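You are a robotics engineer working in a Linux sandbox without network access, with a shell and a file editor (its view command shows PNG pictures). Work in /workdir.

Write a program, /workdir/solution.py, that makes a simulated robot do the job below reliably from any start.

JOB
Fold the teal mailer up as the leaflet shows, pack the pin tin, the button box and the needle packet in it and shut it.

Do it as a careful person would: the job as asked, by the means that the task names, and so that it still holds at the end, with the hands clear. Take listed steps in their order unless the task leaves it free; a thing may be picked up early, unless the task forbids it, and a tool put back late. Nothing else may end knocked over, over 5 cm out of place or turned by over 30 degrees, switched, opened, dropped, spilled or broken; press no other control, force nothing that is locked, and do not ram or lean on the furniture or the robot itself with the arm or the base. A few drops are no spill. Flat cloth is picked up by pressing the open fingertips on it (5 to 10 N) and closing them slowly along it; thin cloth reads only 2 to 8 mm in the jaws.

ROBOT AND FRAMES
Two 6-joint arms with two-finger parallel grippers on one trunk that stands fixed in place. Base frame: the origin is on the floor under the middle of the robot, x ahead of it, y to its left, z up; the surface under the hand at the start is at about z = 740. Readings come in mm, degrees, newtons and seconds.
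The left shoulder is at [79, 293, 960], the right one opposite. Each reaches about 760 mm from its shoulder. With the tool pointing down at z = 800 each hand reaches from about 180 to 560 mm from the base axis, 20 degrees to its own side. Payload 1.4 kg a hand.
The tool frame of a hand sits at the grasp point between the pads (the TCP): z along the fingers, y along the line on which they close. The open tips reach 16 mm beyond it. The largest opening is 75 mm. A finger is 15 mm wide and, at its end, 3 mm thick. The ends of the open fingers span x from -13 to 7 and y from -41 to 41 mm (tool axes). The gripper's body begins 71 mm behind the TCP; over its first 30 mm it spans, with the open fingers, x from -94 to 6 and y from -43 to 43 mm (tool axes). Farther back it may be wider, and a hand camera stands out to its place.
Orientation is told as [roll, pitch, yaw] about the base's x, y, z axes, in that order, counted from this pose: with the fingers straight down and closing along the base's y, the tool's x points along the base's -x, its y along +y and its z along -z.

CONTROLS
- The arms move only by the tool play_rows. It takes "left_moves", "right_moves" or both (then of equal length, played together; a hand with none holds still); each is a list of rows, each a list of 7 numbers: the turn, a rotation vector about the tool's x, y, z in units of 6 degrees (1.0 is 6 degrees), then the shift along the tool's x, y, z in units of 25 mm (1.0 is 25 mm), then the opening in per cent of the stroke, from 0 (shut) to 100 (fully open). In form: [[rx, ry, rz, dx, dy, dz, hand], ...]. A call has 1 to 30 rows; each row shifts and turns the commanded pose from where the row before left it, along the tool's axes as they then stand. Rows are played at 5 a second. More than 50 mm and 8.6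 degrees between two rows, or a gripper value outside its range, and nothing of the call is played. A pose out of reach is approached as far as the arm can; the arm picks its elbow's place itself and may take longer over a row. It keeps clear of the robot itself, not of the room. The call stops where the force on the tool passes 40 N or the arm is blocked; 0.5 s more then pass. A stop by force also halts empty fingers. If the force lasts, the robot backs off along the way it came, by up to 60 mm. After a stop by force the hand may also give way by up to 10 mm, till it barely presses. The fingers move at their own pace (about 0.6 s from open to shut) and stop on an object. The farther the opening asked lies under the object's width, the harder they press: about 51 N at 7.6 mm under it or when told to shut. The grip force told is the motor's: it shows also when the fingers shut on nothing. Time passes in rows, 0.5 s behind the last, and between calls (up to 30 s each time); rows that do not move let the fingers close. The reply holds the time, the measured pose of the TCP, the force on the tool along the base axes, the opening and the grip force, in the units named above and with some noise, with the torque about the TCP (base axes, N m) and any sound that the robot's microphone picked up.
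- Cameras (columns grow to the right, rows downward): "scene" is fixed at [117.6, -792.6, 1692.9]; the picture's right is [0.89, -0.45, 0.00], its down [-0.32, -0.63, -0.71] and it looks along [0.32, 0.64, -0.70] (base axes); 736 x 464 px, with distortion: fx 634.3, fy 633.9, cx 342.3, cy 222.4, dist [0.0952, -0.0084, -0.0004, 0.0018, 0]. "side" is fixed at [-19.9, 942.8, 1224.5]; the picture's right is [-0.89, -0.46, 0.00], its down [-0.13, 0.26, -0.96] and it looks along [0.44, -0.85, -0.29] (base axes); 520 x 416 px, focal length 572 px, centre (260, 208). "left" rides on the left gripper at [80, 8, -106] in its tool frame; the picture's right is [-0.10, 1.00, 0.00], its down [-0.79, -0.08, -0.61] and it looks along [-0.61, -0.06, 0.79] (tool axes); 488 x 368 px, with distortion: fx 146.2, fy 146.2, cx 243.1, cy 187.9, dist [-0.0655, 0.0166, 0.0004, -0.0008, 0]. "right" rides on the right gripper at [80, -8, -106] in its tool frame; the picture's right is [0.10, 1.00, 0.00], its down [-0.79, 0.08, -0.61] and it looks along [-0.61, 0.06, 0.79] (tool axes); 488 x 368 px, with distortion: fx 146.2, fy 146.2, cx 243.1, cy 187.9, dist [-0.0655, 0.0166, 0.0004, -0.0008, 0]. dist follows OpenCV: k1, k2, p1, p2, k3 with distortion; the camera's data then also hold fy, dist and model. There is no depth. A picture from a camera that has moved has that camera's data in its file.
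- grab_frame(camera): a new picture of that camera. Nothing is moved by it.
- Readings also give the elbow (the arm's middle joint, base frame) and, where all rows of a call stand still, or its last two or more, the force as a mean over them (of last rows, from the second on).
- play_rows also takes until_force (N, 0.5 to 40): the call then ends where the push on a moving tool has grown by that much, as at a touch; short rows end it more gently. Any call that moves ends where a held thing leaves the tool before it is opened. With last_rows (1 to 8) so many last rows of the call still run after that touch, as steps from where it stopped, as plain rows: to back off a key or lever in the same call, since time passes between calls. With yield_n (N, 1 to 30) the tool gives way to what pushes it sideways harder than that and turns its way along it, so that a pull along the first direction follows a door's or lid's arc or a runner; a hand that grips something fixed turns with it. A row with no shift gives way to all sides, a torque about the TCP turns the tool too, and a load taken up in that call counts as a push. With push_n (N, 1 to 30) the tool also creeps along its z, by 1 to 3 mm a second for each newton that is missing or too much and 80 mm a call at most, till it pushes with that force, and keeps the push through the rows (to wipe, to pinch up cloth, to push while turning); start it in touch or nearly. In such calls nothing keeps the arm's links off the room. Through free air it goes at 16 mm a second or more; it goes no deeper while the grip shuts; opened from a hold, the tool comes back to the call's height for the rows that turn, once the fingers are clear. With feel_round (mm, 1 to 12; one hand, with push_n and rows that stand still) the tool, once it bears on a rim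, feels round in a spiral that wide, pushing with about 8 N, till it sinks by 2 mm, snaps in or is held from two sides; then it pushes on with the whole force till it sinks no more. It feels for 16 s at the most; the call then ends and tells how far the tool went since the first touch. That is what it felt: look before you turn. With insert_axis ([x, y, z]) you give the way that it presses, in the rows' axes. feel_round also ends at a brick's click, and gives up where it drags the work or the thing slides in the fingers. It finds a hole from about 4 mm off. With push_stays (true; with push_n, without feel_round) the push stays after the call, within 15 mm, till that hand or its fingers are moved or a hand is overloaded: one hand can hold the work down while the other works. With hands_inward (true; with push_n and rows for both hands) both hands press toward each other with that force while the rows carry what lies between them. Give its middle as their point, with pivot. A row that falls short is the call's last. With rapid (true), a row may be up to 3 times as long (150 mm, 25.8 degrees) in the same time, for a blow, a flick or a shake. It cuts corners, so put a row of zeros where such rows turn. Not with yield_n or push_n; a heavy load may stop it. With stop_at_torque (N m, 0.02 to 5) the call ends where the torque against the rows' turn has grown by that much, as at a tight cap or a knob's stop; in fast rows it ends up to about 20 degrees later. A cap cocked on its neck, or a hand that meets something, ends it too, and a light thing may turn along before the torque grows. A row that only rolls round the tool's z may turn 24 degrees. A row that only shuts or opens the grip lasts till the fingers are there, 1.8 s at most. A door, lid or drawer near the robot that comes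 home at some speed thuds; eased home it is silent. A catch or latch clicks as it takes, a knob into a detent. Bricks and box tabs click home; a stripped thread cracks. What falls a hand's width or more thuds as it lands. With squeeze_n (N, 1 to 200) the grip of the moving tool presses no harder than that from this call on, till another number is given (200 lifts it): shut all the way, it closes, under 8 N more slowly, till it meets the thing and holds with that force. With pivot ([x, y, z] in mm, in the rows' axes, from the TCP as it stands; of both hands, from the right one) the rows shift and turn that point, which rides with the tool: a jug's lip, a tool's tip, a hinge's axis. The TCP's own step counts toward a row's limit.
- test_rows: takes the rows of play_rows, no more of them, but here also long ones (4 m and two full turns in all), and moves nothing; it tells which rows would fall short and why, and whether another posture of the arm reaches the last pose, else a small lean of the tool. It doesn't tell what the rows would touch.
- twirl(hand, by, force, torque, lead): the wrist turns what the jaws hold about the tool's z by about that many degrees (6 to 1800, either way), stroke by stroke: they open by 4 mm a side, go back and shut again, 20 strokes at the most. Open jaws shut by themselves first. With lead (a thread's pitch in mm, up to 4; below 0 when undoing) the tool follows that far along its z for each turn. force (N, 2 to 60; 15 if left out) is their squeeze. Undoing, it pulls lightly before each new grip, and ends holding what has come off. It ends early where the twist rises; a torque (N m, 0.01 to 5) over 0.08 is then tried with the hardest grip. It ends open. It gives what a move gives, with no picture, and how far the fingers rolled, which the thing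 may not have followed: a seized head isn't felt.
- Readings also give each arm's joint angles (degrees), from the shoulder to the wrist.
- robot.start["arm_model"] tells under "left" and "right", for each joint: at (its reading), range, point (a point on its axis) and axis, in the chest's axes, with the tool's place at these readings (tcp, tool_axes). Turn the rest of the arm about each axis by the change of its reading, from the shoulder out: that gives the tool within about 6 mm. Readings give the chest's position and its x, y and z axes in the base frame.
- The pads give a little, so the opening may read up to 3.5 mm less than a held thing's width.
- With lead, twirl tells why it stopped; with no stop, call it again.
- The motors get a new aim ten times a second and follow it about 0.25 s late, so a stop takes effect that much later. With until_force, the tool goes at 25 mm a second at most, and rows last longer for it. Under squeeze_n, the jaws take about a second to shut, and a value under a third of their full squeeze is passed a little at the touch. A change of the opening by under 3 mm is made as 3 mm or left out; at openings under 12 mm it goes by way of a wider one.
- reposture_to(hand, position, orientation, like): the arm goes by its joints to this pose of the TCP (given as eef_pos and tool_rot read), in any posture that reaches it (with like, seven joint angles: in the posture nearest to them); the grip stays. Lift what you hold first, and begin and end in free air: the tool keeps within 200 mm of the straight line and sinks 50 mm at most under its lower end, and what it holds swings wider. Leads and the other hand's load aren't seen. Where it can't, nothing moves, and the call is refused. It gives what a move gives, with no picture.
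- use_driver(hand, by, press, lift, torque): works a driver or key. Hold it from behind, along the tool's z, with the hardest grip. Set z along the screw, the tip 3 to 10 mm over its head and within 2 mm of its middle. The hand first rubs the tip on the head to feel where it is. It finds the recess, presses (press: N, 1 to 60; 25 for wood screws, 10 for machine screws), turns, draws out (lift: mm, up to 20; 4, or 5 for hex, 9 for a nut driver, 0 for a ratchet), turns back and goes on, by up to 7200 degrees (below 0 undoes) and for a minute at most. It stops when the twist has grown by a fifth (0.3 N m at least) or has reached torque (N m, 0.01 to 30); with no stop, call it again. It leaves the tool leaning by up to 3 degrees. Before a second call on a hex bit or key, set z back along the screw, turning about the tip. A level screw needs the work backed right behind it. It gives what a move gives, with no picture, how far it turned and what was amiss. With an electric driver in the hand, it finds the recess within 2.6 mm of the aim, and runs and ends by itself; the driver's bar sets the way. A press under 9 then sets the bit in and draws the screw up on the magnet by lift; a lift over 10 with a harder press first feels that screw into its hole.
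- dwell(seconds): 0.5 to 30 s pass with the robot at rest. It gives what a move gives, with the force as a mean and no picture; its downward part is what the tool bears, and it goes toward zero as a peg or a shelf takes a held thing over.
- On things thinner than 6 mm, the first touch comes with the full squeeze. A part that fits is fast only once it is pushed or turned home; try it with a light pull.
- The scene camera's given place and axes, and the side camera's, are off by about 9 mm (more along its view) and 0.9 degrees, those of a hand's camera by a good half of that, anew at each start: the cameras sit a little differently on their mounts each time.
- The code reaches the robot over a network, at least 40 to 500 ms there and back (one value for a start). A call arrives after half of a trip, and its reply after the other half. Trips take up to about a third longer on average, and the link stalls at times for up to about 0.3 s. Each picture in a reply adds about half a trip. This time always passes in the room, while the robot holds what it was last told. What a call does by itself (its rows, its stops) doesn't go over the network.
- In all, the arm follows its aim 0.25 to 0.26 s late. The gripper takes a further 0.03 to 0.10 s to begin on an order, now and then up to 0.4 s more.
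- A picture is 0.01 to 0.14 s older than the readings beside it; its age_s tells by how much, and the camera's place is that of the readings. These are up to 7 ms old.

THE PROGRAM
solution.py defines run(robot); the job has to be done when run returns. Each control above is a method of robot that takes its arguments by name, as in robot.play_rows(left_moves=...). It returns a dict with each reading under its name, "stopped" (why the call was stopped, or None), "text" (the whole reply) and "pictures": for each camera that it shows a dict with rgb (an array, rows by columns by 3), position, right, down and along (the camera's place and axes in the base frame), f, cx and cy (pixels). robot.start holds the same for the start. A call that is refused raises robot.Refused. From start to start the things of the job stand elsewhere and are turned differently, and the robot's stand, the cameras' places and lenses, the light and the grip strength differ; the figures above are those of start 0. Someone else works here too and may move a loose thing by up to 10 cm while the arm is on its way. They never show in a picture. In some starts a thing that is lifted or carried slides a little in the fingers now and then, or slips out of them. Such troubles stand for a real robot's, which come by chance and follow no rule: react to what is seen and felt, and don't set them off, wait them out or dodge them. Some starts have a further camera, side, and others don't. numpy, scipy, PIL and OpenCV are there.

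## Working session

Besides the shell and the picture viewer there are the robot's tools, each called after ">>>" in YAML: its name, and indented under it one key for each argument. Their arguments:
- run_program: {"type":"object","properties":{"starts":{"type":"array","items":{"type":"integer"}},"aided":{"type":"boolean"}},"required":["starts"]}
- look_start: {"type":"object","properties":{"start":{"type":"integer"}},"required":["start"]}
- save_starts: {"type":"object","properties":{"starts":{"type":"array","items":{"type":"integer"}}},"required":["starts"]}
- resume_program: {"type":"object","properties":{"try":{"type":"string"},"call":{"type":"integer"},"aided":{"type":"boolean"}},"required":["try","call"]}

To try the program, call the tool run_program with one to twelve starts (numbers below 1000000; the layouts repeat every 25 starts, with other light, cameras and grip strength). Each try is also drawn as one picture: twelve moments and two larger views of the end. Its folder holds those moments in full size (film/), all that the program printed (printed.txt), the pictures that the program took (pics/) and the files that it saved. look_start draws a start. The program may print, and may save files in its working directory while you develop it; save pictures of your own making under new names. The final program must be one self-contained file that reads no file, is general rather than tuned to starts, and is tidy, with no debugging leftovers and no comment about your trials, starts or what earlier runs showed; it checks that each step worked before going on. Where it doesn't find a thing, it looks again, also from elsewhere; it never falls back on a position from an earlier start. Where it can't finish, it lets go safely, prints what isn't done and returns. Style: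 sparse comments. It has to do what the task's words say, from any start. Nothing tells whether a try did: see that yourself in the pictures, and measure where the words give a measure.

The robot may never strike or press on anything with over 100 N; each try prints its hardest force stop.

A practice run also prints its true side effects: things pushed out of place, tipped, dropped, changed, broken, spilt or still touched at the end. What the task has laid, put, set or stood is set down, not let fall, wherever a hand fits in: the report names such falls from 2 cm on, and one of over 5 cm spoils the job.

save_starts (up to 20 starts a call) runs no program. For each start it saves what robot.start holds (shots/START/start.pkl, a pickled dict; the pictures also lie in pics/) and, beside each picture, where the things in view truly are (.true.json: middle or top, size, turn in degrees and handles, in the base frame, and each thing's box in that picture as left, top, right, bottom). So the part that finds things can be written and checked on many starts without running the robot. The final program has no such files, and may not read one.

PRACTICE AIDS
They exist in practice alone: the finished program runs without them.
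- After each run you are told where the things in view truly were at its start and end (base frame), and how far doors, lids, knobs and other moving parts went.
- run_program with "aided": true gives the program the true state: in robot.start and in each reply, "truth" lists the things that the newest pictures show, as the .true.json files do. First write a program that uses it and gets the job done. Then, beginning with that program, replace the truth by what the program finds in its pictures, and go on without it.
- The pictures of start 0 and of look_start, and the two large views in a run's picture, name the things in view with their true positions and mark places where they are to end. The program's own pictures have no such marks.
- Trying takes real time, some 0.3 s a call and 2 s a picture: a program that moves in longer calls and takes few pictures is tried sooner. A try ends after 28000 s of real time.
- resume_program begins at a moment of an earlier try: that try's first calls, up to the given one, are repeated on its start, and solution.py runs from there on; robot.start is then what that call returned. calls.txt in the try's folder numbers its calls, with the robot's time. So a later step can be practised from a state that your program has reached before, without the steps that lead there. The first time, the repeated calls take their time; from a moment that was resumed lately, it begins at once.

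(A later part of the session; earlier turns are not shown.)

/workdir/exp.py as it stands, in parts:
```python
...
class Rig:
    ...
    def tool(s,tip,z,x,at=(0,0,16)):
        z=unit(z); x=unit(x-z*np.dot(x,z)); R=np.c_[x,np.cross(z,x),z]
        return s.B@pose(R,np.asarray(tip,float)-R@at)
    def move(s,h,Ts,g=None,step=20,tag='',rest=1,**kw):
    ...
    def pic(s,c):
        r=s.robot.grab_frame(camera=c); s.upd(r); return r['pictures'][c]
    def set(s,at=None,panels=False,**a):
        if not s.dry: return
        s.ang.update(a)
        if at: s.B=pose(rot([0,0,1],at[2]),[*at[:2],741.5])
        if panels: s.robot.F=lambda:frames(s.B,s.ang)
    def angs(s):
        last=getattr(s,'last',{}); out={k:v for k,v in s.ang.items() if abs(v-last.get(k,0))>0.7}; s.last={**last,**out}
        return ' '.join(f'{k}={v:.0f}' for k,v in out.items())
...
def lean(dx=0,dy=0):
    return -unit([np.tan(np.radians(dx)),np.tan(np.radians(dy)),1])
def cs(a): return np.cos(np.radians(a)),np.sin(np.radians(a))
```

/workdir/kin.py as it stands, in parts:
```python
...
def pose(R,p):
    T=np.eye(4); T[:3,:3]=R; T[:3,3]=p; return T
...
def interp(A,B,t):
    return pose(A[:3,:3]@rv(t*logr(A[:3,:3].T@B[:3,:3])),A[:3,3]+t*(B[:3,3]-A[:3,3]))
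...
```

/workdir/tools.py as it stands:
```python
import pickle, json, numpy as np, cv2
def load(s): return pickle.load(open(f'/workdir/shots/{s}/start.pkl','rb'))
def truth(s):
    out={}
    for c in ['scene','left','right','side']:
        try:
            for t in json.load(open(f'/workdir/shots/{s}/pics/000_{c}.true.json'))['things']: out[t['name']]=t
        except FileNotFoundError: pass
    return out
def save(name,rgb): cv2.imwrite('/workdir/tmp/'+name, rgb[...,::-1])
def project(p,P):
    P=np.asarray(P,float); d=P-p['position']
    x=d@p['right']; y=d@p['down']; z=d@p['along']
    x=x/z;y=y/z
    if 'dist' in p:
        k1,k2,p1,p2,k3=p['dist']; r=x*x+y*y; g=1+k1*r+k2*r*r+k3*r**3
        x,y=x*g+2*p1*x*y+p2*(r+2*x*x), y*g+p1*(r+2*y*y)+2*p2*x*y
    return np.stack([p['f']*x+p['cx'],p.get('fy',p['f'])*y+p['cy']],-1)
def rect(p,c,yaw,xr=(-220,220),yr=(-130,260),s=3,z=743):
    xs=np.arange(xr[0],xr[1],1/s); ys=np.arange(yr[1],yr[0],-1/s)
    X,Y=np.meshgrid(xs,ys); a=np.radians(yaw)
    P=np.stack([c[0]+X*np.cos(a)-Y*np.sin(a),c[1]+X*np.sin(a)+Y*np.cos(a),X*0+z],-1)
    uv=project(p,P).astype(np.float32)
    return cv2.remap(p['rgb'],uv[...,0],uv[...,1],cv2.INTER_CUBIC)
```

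View /workdir/tmp/leaf.png

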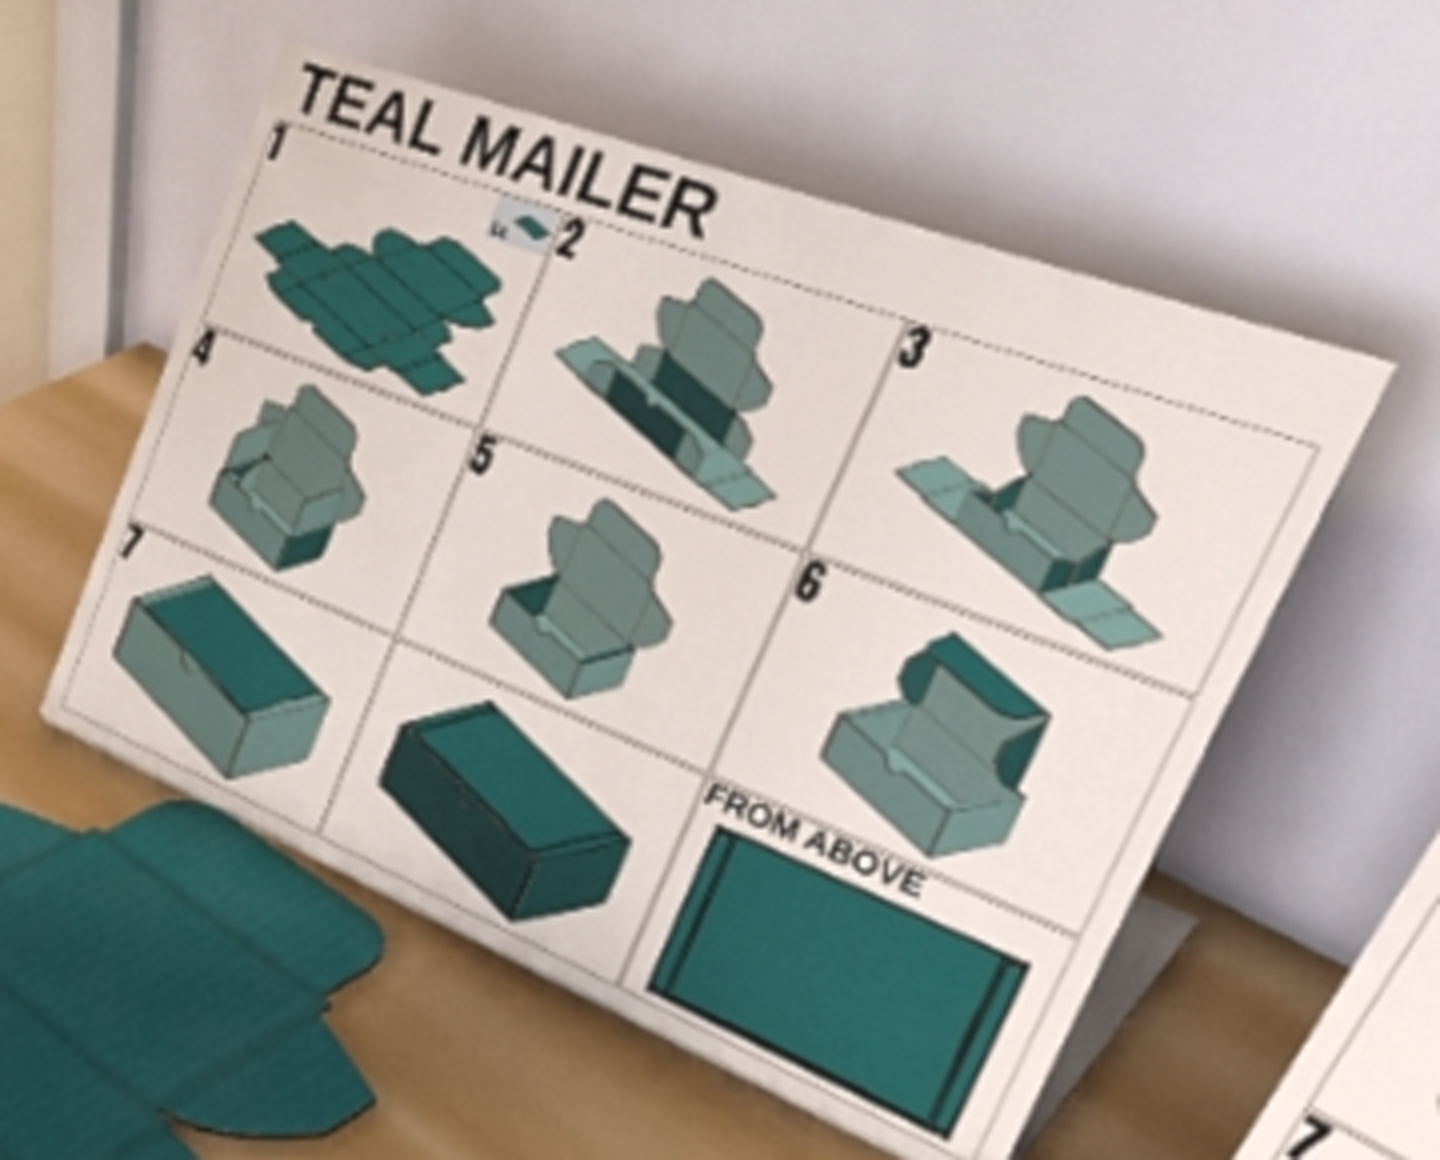

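View /workdir/runs/023_start16/film.png

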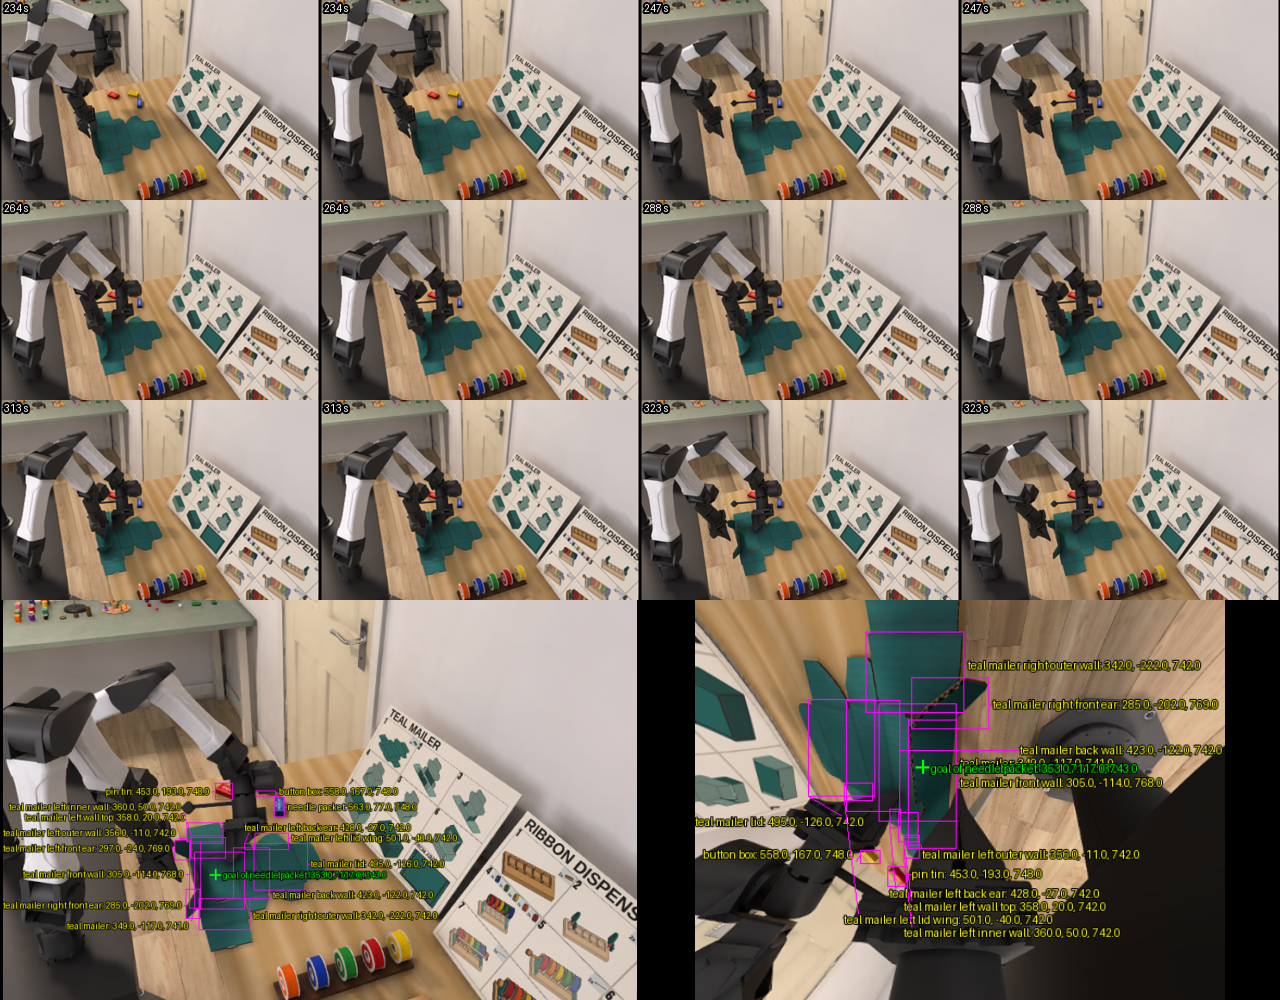

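```bash
cd /workdir; python3 -c "
from tools import *
for s in range(25):
    t=truth(s); print(s,[ (k[:4],[int(v) for v in t[k]['centre'][:2]],int(t[k]['yaw'])) for k in ('teal mailer','pin tin','button box','needle packet') if k in t], [k for k in t if 'teal' not in k and k not in ('pin tin','button box','needle packet')])
"; cat tmp/top.py; pip list 2>/dev/null
```

```text
0 [('teal', [440, -161], -28), ('pin ', [525, 182], -11), ('butt', [343, 78], -169), ('need', [424, 98], 112)] []
1 [('teal', [335, -116], -119), ('pin ', [381, 148], 152), ('butt', [474, 115], -102), ('need', [554, -29], 133)] []
2 [('teal', [488, -218], -116), ('pin ', [430, -30], 82), ('butt', [529, 101], 117), ('need', [673, 81], 176)] []
3 [('teal', [472, -202], -96), ('pin ', [504, 121], 51), ('butt', [616, 132], 97), ('need', [578, -14], -1)] []
4 [('teal', [412, -29], -91), ('pin ', [649, 137], -26), ('butt', [692, 218], 62), ('need', [518, 223], -57)] []
5 [('teal', [399, -184], -25), ('pin ', [296, 61], -51), ('butt', [286, -37], -134), ('need', [382, 109], 174)] []
6 [('teal', [311, -57], -109), ('pin ', [265, 148], -134), ('butt', [556, 130], 106), ('need', [479, 113], -138)] []
7 [('teal', [447, -123], -91), ('pin ', [559, 164], 76), ('butt', [554, 65], 162), ('need', [635, 152], -76)] []
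8 [('teal', [470, -118], 152), ('pin ', [471, 161], 65), ('butt', [434, 274], -117), ('need', [710, 260], 23)] []
9 [('teal', [365, -244], 118), ('pin ', [501, 20], -77), ('butt', [406, -28], 75), ('need', [312, 29], 97)] []
10 [('teal', [388, -100], 113), ('pin ', [315, 134], 119), ('butt', [391, 140], -92), ('need', [627, 169], -75)] []
11 [('teal', [499, -168], 163), ('pin ', [420, 9], -71), ('butt', [669, 85], 61), ('need', [543, -24], 10)] []
12 [('teal', [339, -94], 18), ('pin ', [256, 205], 168), ('butt', [457, 92], -173), ('need', [479, 186], 85)] []
13 [('teal', [372, -227], -80), ('pin ', [310, 81], 11), ('butt', [549, 19], 29), ('need', [404, 145], -84)] []
14 [('teal', [503, -92], 42), ('pin ', [672, 245], 175), ('butt', [467, 155], 175), ('need', [606, 157], -99)] []
15 [('teal', [461, -130], 13), ('pin ', [376, 130], -20), ('butt', [630, 22], -40), ('need', [526, 126], -74)] []
16 [('teal', [381, -85], -96), ('pin ', [453, 193], 127), ('butt', [558, 167], -42), ('need', [563, 77], 71)] []
17 [('teal', [420, -114], -109), ('pin ', [425, 141], 113), ('butt', [654, 162], -17), ('need', [516, 133], -153)] []
18 [('teal', [454, -100], 57), ('pin ', [445, 192], -56), ('butt', [368, 147], -75), ('need', [442, 105], -87)] []
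19 [('teal', [406, -288], -95), ('pin ', [434, 97], 75), ('butt', [483, -28], 54), ('need', [566, 94], 17)] []
20 [('teal', [470, -203], -172), ('pin ', [488, 73], -140), ('butt', [402, -15], 167), ('need', [607, -18], 140)] []
21 [('teal', [273, -124], -98), ('pin ', [339, 127], 3), ('butt', [434, 53], -173), ('need', [441, 133], -112)] []
22 [('teal', [457, -170], -162), ('pin ', [467, 137], 54), ('butt', [502, 27], 113), ('need', [600, 129], 18)] []
23 [('teal', [429, -176], 155), ('pin ', [507, 139], 54), ('butt', [471, 53], -19), ('need', [317, 81], -117)] []
24 [('teal', [302, -162], -77), ('pin ', [380, 11], 112), ('butt', [401, 101], -17), ('need', [510, 155], -135)] []
import sys; sys.path.insert(0,'/workdir')
from tools import *
ims=[]
for s in range(25):
    st=load(s); P=st['pictures']
    xs=np.arange(950,100,-3.6); ys=np.arange(480,-620,-3.6); Yy,Xx=np.meshgrid(ys,xs); W=np.stack([Xx,Yy,Xx*0+740],-1)
    uv=project(P['scene'],W).astype(np.float32); im=cv2.remap(P['scene']['rgb'],uv[...,0],uv[...,1],cv2.INTER_LINEAR)
    for x in(200,400,600,800): cv2.line(im,(0,int((950-x)/3.6)),(8,int((950-x)/3.6)),(255,255,255))
    for x in(200,400,600,800):
        for y in(-400,-200,0,200,400): cv2.circle(im,(int((480-y)/3.6),int((950-x)/3.6)),1,(255,0,255),-1)
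    cv2.putText(im,str(s),(10,14),0,.5,(255,255,0)); ims.append(im)
save('g.png',np.vstack([np.hstack(ims[i:i+5]) for i in range(0,25,5)]))
```

```bash
cd /workdir; python3 tmp/top.py
```

```text
(no output)
```

View /workdir/tmp/g.png

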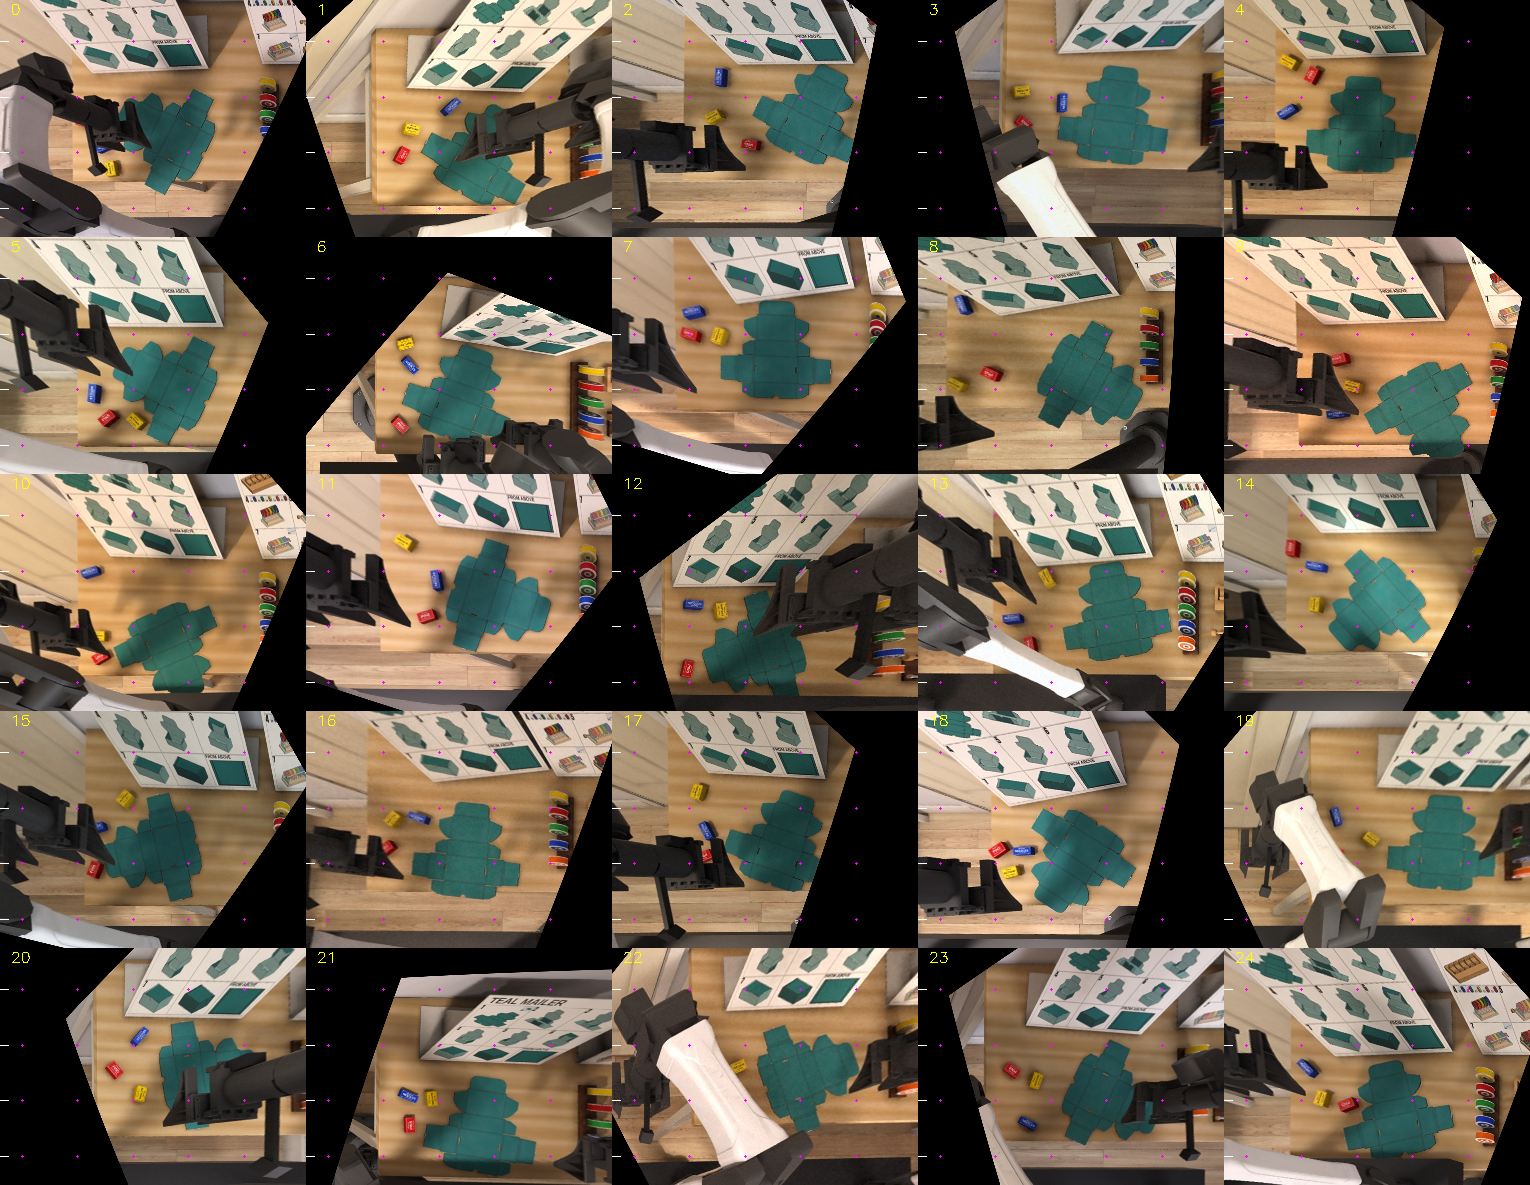

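```bash
cd /workdir
cat > solution.py <<'E'
import sys; sys.path.insert(0,'/workdir')
from exp import *
def up(T,z): return pose(np.eye(3),[0,0,z])@T
def place(x,y,yaw): return pose(rot(Z,yaw),[x,y,741.5])
def run(robot):
    g=Rig(robot); pre={4:5,7:7,16:9}[g.start]
    A={4:(400,-40,-180),7:(395,-110,-180),16:(385,-85,-180)}[g.start]
    # drag
    T=g.tool([0,0,1.5],D,X); L=inv(g.B)@T; B0=g.B.copy()
    g.move('left',up(g.aim['left'],0)@pose(np.eye(3),[0,80,0]),tag=None)
    g.move('right',up(T,80),100,tag=None); g.move('right',up(T,8),tag=None); g.move('right',up(T,-{4:4,7:6,16:8}[g.start]),step=4,tag='press')
    dz=g.aim['right'][2,3]-T[2,3]
    g.move('right',[up(interp(B0,place(*A),t)@L,dz) for t in np.linspace(.1,1,10)],step=10,tag='drag')
    g.move('right',up(g.aim['right'],15),step=5,tag=None); g.move('right',up(g.aim['right'],90),tag=None); g.set(at=A); g.pic('right')
    g.move('right',g.tool([0,200,110],D,X),0,tag='A'); g.pic('right')
    def hold(h,T,w):
        g.move(h,up(T,70),w,tag=None); g.move(h,up(T,8),tag=None); g.move(h,up(T,-10),step=5,tag='hold')
    def lift(h,key,hinge,n,L,zdir,xdir,angs):
        hinge=np.array(hinge,float); n=np.array(n,float)
        def W(a,r,dz=0):
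            c,s=cs(a); return g.tool(hinge+n*(r*c+3)+Z*(r*s-1.5+dz),zdir,xdir)
        for k in range(3):
            g.move(h,W(0,L+5,40),0,tag=None); g.move(h,W(0,L+5,8),0,tag=None); g.move(h,W(0,L+5,-4),0,step=4,tag='land')
            g.move(h,[W(0,L-pre,-3),W(0,L-pre,0)],0,step=3,rest=0,tag='pre')
            g.move(h,[W(a,L-pre) for a in angs],0,step=12,rest=0,tag='arc')
            g.move(h,W(angs[-1],L+20,5),0,step=12,tag='off')
            if g.ang[key]>5: break
    hold('left',g.tool([0,-35,1.5],lean(0,-25),-Y),100); g.pic('right')
    lift('right','tuck',[0,191.3,0],Y,48.7,lean(0,3),X,(10,20,30,40))
E
python3 dry.py 4; python3 dry.py 7; python3 dry.py 16
```

```text
Traceback (most recent call last):
  File "/workdir/dry.py", line 38, in <module>
    m.run(Fake(int(sys.argv[1])))
    ~~~~~^^^^^^^^^^^^^^^^^^^^^^^^
  File "/workdir/solution.py", line 29, in run
    lift('right','tuck',[0,191.3,0],Y,48.7,lean(0,3),X,(10,20,30,40))
    ~~~~^^^^^^^^^^^^^^^^^^^^^^^^^^^^^^^^^^^^^^^^^^^^^^^^^^^^^^^^^^^^^
  File "/workdir/solution.py", line 27, in lift
    if g.ang[key]>5: break
       ~~~~~^^^^^
KeyError: 'tuck'
Traceback (most recent call last):
  File "/workdir/dry.py", line 38, in <module>
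    m.run(Fake(int(sys.argv[1])))
    ~~~~~^^^^^^^^^^^^^^^^^^^^^^^^
  File "/workdir/solution.py", line 29, in run
    lift('right','tuck',[0,191.3,0],Y,48.7,lean(0,3),X,(10,20,30,40))
    ~~~~^^^^^^^^^^^^^^^^^^^^^^^^^^^^^^^^^^^^^^^^^^^^^^^^^^^^^^^^^^^^^
  File "/workdir/solution.py", line 27, in lift
    if g.ang[key]>5: break
       ~~~~~^^^^^
KeyError: 'tuck'
Traceback (most recent call last):
  File "/workdir/dry.py", line 38, in <module>
    m.run(Fake(int(sys.argv[1])))
    ~~~~~^^^^^^^^^^^^^^^^^^^^^^^^
  File "/workdir/solution.py", line 29, in run
    lift('right','tuck',[0,191.3,0],Y,48.7,lean(0,3),X,(10,20,30,40))
    ~~~~^^^^^^^^^^^^^^^^^^^^^^^^^^^^^^^^^^^^^^^^^^^^^^^^^^^^^^^^^^^^^
  File "/workdir/solution.py", line 27, in lift
    if g.ang[key]>5: break
       ~~~~~^^^^^
KeyError: 'tuck'
```

```bash
cd /workdir; sed -i "s/if g.ang\[key\]>5/if g.ang.get(key,9)>5/" solution.py; python3 dry.py 4; python3 dry.py 7; python3 dry.py 16
```

```text
(no output)
```

>>> run_program:
  starts: [4,7,16]
  aided: true

```text
start 4: the program ran to its end; ended at 47 s after 32 calls; force stops 0; side effects: none; picture: runs/024_start4/film.png
truly, at the start (base frame, mm): teal mailer middle [412.0, -29.0, 741.0], turned -91.0 degrees; pin tin middle [649.0, 137.0, 748.0], turned -26.0 degrees; teal mailer inside top [416.0, -29.0, 743.0], turned -91.0 degrees; button box middle [692.0, 218.0, 748.0], turned 62.0 degrees; needle packet middle [518.0, 223.0, 748.0], turned -57.0 degrees; teal mailer front wall middle [338.0, -27.0, 741.0], turned to 0.0 degrees (shut 90.0, open 0.0); teal mailer right front ear middle [337.0, -122.0, 741.0], turned to -0.0 degrees (shut 90.0, open 0.0); teal mailer left inner wall middle [416.0, 138.0, 741.0],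 turned to -0.0 degrees (shut 90.0, open 0.0); teal mailer left wall top middle [415.0, 108.0, 741.0], turned to -0.0 degrees (shut 90.0, open 0.0); teal mailer left front ear middle [342.0, 68.0, 741.0], turned to -0.0 degrees (shut 90.0, open 0.0); teal mailer left outer wall middle [415.0, 77.0, 741.0], turned to -0.0 degrees (shut 90.0, open 0.0); teal mailer right outer wall middle [409.0, -135.0, 741.0], turned to -0.0 degrees (shut 90.0, open 0.0); teal mailer right wall top middle [408.0, -166.0, 741.0], turned to -0.0 degrees (shut 90.0, open 0.0); teal mailer right inner wall middle [407.0, -196.0, 741.0], turned to -0.0 degrees (shut 90.0, open 0.0); teal mailer left back ear middle [487.0, 64.0, 741.0], turned to 0.0 degrees (shut 90.0, open 0.0); teal mailer back wall middle [486.0, -31.0, 741.0], turned to -0.0 degrees (shut 90.0, open 0.0)
truly, at the end (base frame, mm): teal mailer middle [404.0, -34.0, 742.0], turned -98.0 degrees; pin tin middle [649.0, 137.0, 748.0], turned -26.0 degrees; teal mailer inside top [408.0, -34.0, 743.0], turned -98.0 degrees; button box middle [692.0, 218.0, 748.0], turned 62.0 degrees; needle packet middle [518.0, 223.0, 748.0], turned -57.0 degrees; teal mailer front wall middle [331.0, -24.0, 742.0], turned to 0.0 degrees (shut 90.0, open 0.0); teal mailer back wall middle [477.0, -43.0, 742.0], turned to 0.0 degrees (shut 90.0, open 0.0); teal mailer lid middle [549.0, -53.0, 742.0], turned to -0.0 degrees (shut 90.0, open 0.0); teal mailer left front ear middle [344.0, 70.0, 742.0], turned to 0.0 degrees (shut 90.0, open 0.0); teal mailer right front ear middle [319.0, -118.0, 742.0], turned to 0.0 degrees (shut 90.0, open 0.0); teal mailer left outer wall middle [418.0, 72.0, 742.0], turned to 0.0 degrees (shut 90.0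, open 0.0); teal mailer right back ear middle [463.0, -137.0, 742.0], turned to 0.0 degrees (shut 90.0, open 0.0); teal mailer left back ear middle [488.0, 51.0, 742.0], turned to 0.1 degrees (shut 90.0, open 0.0); teal mailer right outer wall middle [390.0, -139.0, 742.0], turned to 0.0 degrees (shut 90.0, open 0.0); teal mailer right lid wing middle [537.0, -139.0, 742.0], turned to 0.0 degrees (shut 90.0, open 0.0); teal mailer left lid wing middle [560.0, 33.0, 742.0], turned to 0.0 degrees (shut 90.0, open 0.0)
truly, parts that move: teal mailer front wall turns from 90 (shut) to 0 (open) degrees: 0 at the start, 0 to 0 on the way, 0 at the end; teal mailer right front ear turns from 90 (shut) to 0 (open) degrees: -0 at the start, -0 to -0 on the way, 0 at the end; teal mailer left inner wall turns from 90 (shut) to 0 (open) degrees: -0 at the start, -0 to -0 on the way, -0 at the end; teal mailer left wall top turns from 90 (shut) to 0 (open) degrees: -0 at the start, -0 to -0 on the way, -0 at the end; teal mailer left front ear turns from 90 (shut) to 0 (open) degrees: -0 at the start, -0 to -0 on the way, 0 at the end; teal mailer left outer wall turns from 90 (shut) to 0 (open) degrees: -0 at the start, -0 to -0 on the way, 0 at the end; teal mailer right outer wall turns from 90 (shut) to 0 (open) degrees: -0 at the start, -0 to -0 on the way, 0 at the end; teal mailer right wall top turns from 90 (shut) to 0 (open) degrees: -0 at the start, -0 to -0 on the way, -0 at the end

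start 7: the program ran to its end; ended at 39 s after 32 calls; force stops 0; side effects: none; picture: runs/024_start7/film.png
truly, at the start (base frame, mm): teal mailer middle [447.0, -123.0, 741.0], turned -91.0 degrees; pin tin middle [559.0, 164.0, 748.0], turned 76.0 degrees; teal mailer inside top [451.0, -123.0, 743.0], turned -91.0 degrees; button box middle [554.0, 65.0, 748.0], turned 162.0 degrees; needle packet middle [635.0, 152.0, 748.0], turned -76.0 degrees; teal mailer front wall middle [373.0, -121.0, 741.0], turned to 0.0 degrees (shut 90.0, open 0.0); teal mailer left inner wall middle [451.0, 44.0, 741.0], turned to -0.0 degrees (shut 90.0, open 0.0); teal mailer left front ear middle [377.0, -27.0, 741.0], turned to -0.0 degrees (shut 90.0, open 0.0); teal mailer left wall top middle [450.0, 14.0, 741.0], turned to -0.0 degrees (shut 90.0, open 0.0); teal mailer right front ear middle [372.0, -216.0, 741.0], turned to -0.0 degrees (shut 90.0, open 0.0); teal mailer left outer wall middle [449.0, -17.0, 741.0], turned to -0.0 degrees (shut 90.0, open 0.0); teal mailer right outer wall middle [444.0, -229.0, 741.0], turned to -0.0 degrees (shut 90.0, open 0.0); teal mailer right wall top middle [444.0, -260.0, 741.0], turned to -0.0 degrees (shut 90.0, open 0.0); teal mailer left back ear middle [521.0, -30.0, 741.0], turned to 0.0 degrees (shut 90.0, open 0.0); teal mailer right inner wall middle [443.0, -290.0, 741.0], turned to -0.0 degrees (shut 90.0, open 0.0); teal mailer back wall middle [521.0, -125.0, 741.0], turned to -0.0 degrees (shut 90.0, open 0.0)
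truly, at the end (base frame, mm): teal mailer middle [439.0, -106.0, 742.0], turned -94.0 degrees; pin tin middle [559.0, 164.0, 748.0], turned 76.0 degrees; teal mailer inside top [443.0, -106.0, 743.0], turned -94.0 degrees; button box middle [554.0, 65.0, 748.0], turned 162.0 degrees; needle packet middle [635.0, 152.0, 748.0], turned -76.0 degrees; teal mailer back wall middle [513.0, -111.0, 742.0], turned to -0.0 degrees (shut 90.0, open 0.0); teal mailer left front ear middle [373.0, -6.0, 742.0], turned to 0.0 degrees (shut 90.0, open 0.0); teal mailer lid middle [585.0, -115.0, 742.0], turned to -0.0 degrees (shut 90.0, open 0.0); teal mailer front wall middle [365.0, -101.0, 742.0], turned to 0.2 degrees (shut 90.0, open 0.0); teal mailer left outer wall middle [446.0, 0.0, 742.0], turned to 0.2 degrees (shut 90.0, open 0.0); teal mailer left back ear middle [517.0, -16.0, 742.0], turned to 0.0 degrees (shut 90.0, open 0.0); teal mailer left wall top middle [448.0, 31.0, 742.0], turned to -0.0 degrees (shut 90.0, open 0.0); teal mailer left lid wing middle [591.0, -29.0, 742.0], turned to 0.0 degrees (shut 90.0, open 0.0); teal mailer right back ear middle [505.0, -205.0, 742.0], turned to 0.1 degrees (shut 90.0, open 0.0); teal mailer right lid wing middle [579.0, -202.0, 742.0], turned to 0.1 degrees (shut 90.0, open 0.0); teal mailer left inner wall middle [450.0, 61.0, 742.0], turned to -0.0 degrees (shut 90.0, open 0.0)
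truly, parts that move: teal mailer front wall turns from 90 (shut) to 0 (open) degrees: 0 at the start, 0 to 0.2 on the way, 0.2 at the end; teal mailer left inner wall turns from 90 (shut) to 0 (open) degrees: -0 at the start, -0 to -0 on the way, -0 at the end; teal mailer left front ear turns from 90 (shut) to 0 (open) degrees: -0 at the start, -0 to -0 on the way, 0 at the end; teal mailer left wall top turns from 90 (shut) to 0 (open) degrees: -0 at the start, -0 to -0 on the way, -0 at the end; teal mailer right front ear turns from 90 (shut) to 0 (open) degrees: -0 at the start, -0 to -0 on the way, 0 at the end; teal mailer left outer wall turns from 90 (shut) to 0 (open) degrees: -0 at the start, -0 to 0.3 on the way, 0.2 at the end; teal mailer right outer wall turns from 90 (shut) to 0 (open) degrees: -0 at the start, -0 to -0 on the way, 0 at the end; teal mailer right wall top turns from 90 (shut) to 0 (open) degrees: -0 at the start, -0 to -0 on the way, -0 at the end

start 16: the program ran to its end; ended at 53 s after 33 calls; force stops 0; side effects: parcel is still touched; picture: runs/024_start16/film.png
truly, at the start (base frame, mm): teal mailer middle [381.0, -85.0, 741.0], turned -96.0 degrees; pin tin middle [453.0, 193.0, 748.0], turned 127.0 degrees; teal mailer inside top [385.0, -85.0, 743.0], turned -96.0 degrees; button box middle [558.0, 167.0, 748.0], turned -42.0 degrees; needle packet middle [563.0, 77.0, 748.0], turned 71.0 degrees; teal mailer front wall middle [308.0, -77.0, 741.0], turned to -0.0 degrees (shut 90.0, open 0.0); teal mailer left front ear middle [319.0, 17.0, 741.0], turned to -0.0 degrees (shut 90.0, open 0.0); teal mailer right front ear middle [299.0, -172.0, 741.0], turned to -0.0 degrees (shut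 90.0, open 0.0); teal mailer left outer wall middle [392.0, 21.0, 741.0], turned to -0.0 degrees (shut 90.0, open 0.0); teal mailer right outer wall middle [370.0, -190.0, 741.0], turned to -0.0 degrees (shut 90.0, open 0.0); teal mailer back wall middle [455.0, -92.0, 741.0], turned to -0.0 degrees (shut 90.0, open 0.0); teal mailer left wall top middle [395.0, 52.0, 741.0], turned to -0.0 degrees (shut 90.0, open 0.0); teal mailer right wall top middle [367.0, -221.0, 741.0], turned to -0.0 degrees (shut 90.0, open 0.0); teal mailer left back ear middle [463.0, 2.0, 741.0], turned to 0.0 degrees (shut 90.0, open 0.0); teal mailer right back ear middle [444.0, -186.0, 741.0], turned to 0.0 degrees (shut 90.0, open 0.0); teal mailer left inner wall middle [398.0, 81.0, 741.0], turned to -0.0 degrees (shut 90.0, open 0.0)
truly, at the end (base frame, mm): teal mailer middle [383.0, -87.0, 741.0], turned -106.0 degrees; pin tin middle [453.0, 193.0, 748.0], turned 127.0 degrees; teal mailer inside top [387.0, -88.0, 743.0], turned -106.0 degrees; button box middle [558.0, 167.0, 748.0], turned -42.0 degrees; needle packet middle [563.0, 77.0, 748.0], turned 71.0 degrees; teal mailer front wall middle [312.0, -68.0, 742.0], turned to 0.1 degrees (shut 90.0, open 0.0); teal mailer lid middle [524.0, -126.0, 742.0], turned to -0.0 degrees (shut 90.0, open 0.0); teal mailer tuck flap middle [590.0, -145.0, 742.0], turned to 0.0 degrees (shut 90.0, open 0.0); teal mailer left front ear middle [338.0, 24.0, 742.0], turned to 0.1 degrees (shut 90.0, open 0.0); teal mailer right front ear middle [288.0, -159.0, 742.0], turned to 0.1 degrees (shut 90.0, open 0.0); teal mailer right lid wing middle [501.0, -210.0, 742.0], turned to 0.0 degrees (shut 90.0, open 0.0); teal mailer back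 wall middle [454.0, -107.0, 742.0], turned to -0.0 degrees (shut 90.0, open 0.0); teal mailer left outer wall middle [411.0, 15.0, 742.0], turned to 0.1 degrees (shut 90.0, open 0.0); teal mailer right outer wall middle [354.0, -189.0, 742.0], turned to 0.0 degrees (shut 90.0, open 0.0); teal mailer left lid wing middle [547.0, -43.0, 742.0], turned to 0.0 degrees (shut 90.0, open 0.0); teal mailer left wall top middle [419.0, 45.0, 742.0], turned to -0.0 degrees (shut 90.0, open 0.0)
truly, parts that move: teal mailer front wall turns from 90 (shut) to 0 (open) degrees: -0 at the start, -0 to 0.1 on the way, 0.1 at the end; teal mailer left front ear turns from 90 (shut) to 0 (open) degrees: -0 at the start, -0 to 0.1 on the way, 0.1 at the end; teal mailer right front ear turns from 90 (shut) to 0 (open) degrees: -0 at the start, -0 to 0.1 on the way, 0.1 at the end; teal mailer left outer wall turns from 90 (shut) to 0 (open) degrees: -0 at the start, -0 to 0.2 on the way, 0.1 at the end; teal mailer right outer wall turns from 90 (shut) to 0 (open) degrees: -0 at the start, -0 to -0 on the way, 0 at the end; teal mailer back wall turns from 90 (shut) to 0 (open) degrees: -0 at the start, -0 to -0 on the way, -0 at the end; teal mailer left wall top turns from 90 (shut) to 0 (open) degrees: -0 at the start, -0 to -0 on the way, -0 at the end; teal mailer right wall top turns from 90 (shut) to 0 (open) degrees: -0 at the start, -0 to -0 on the way, -0 at the end
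```

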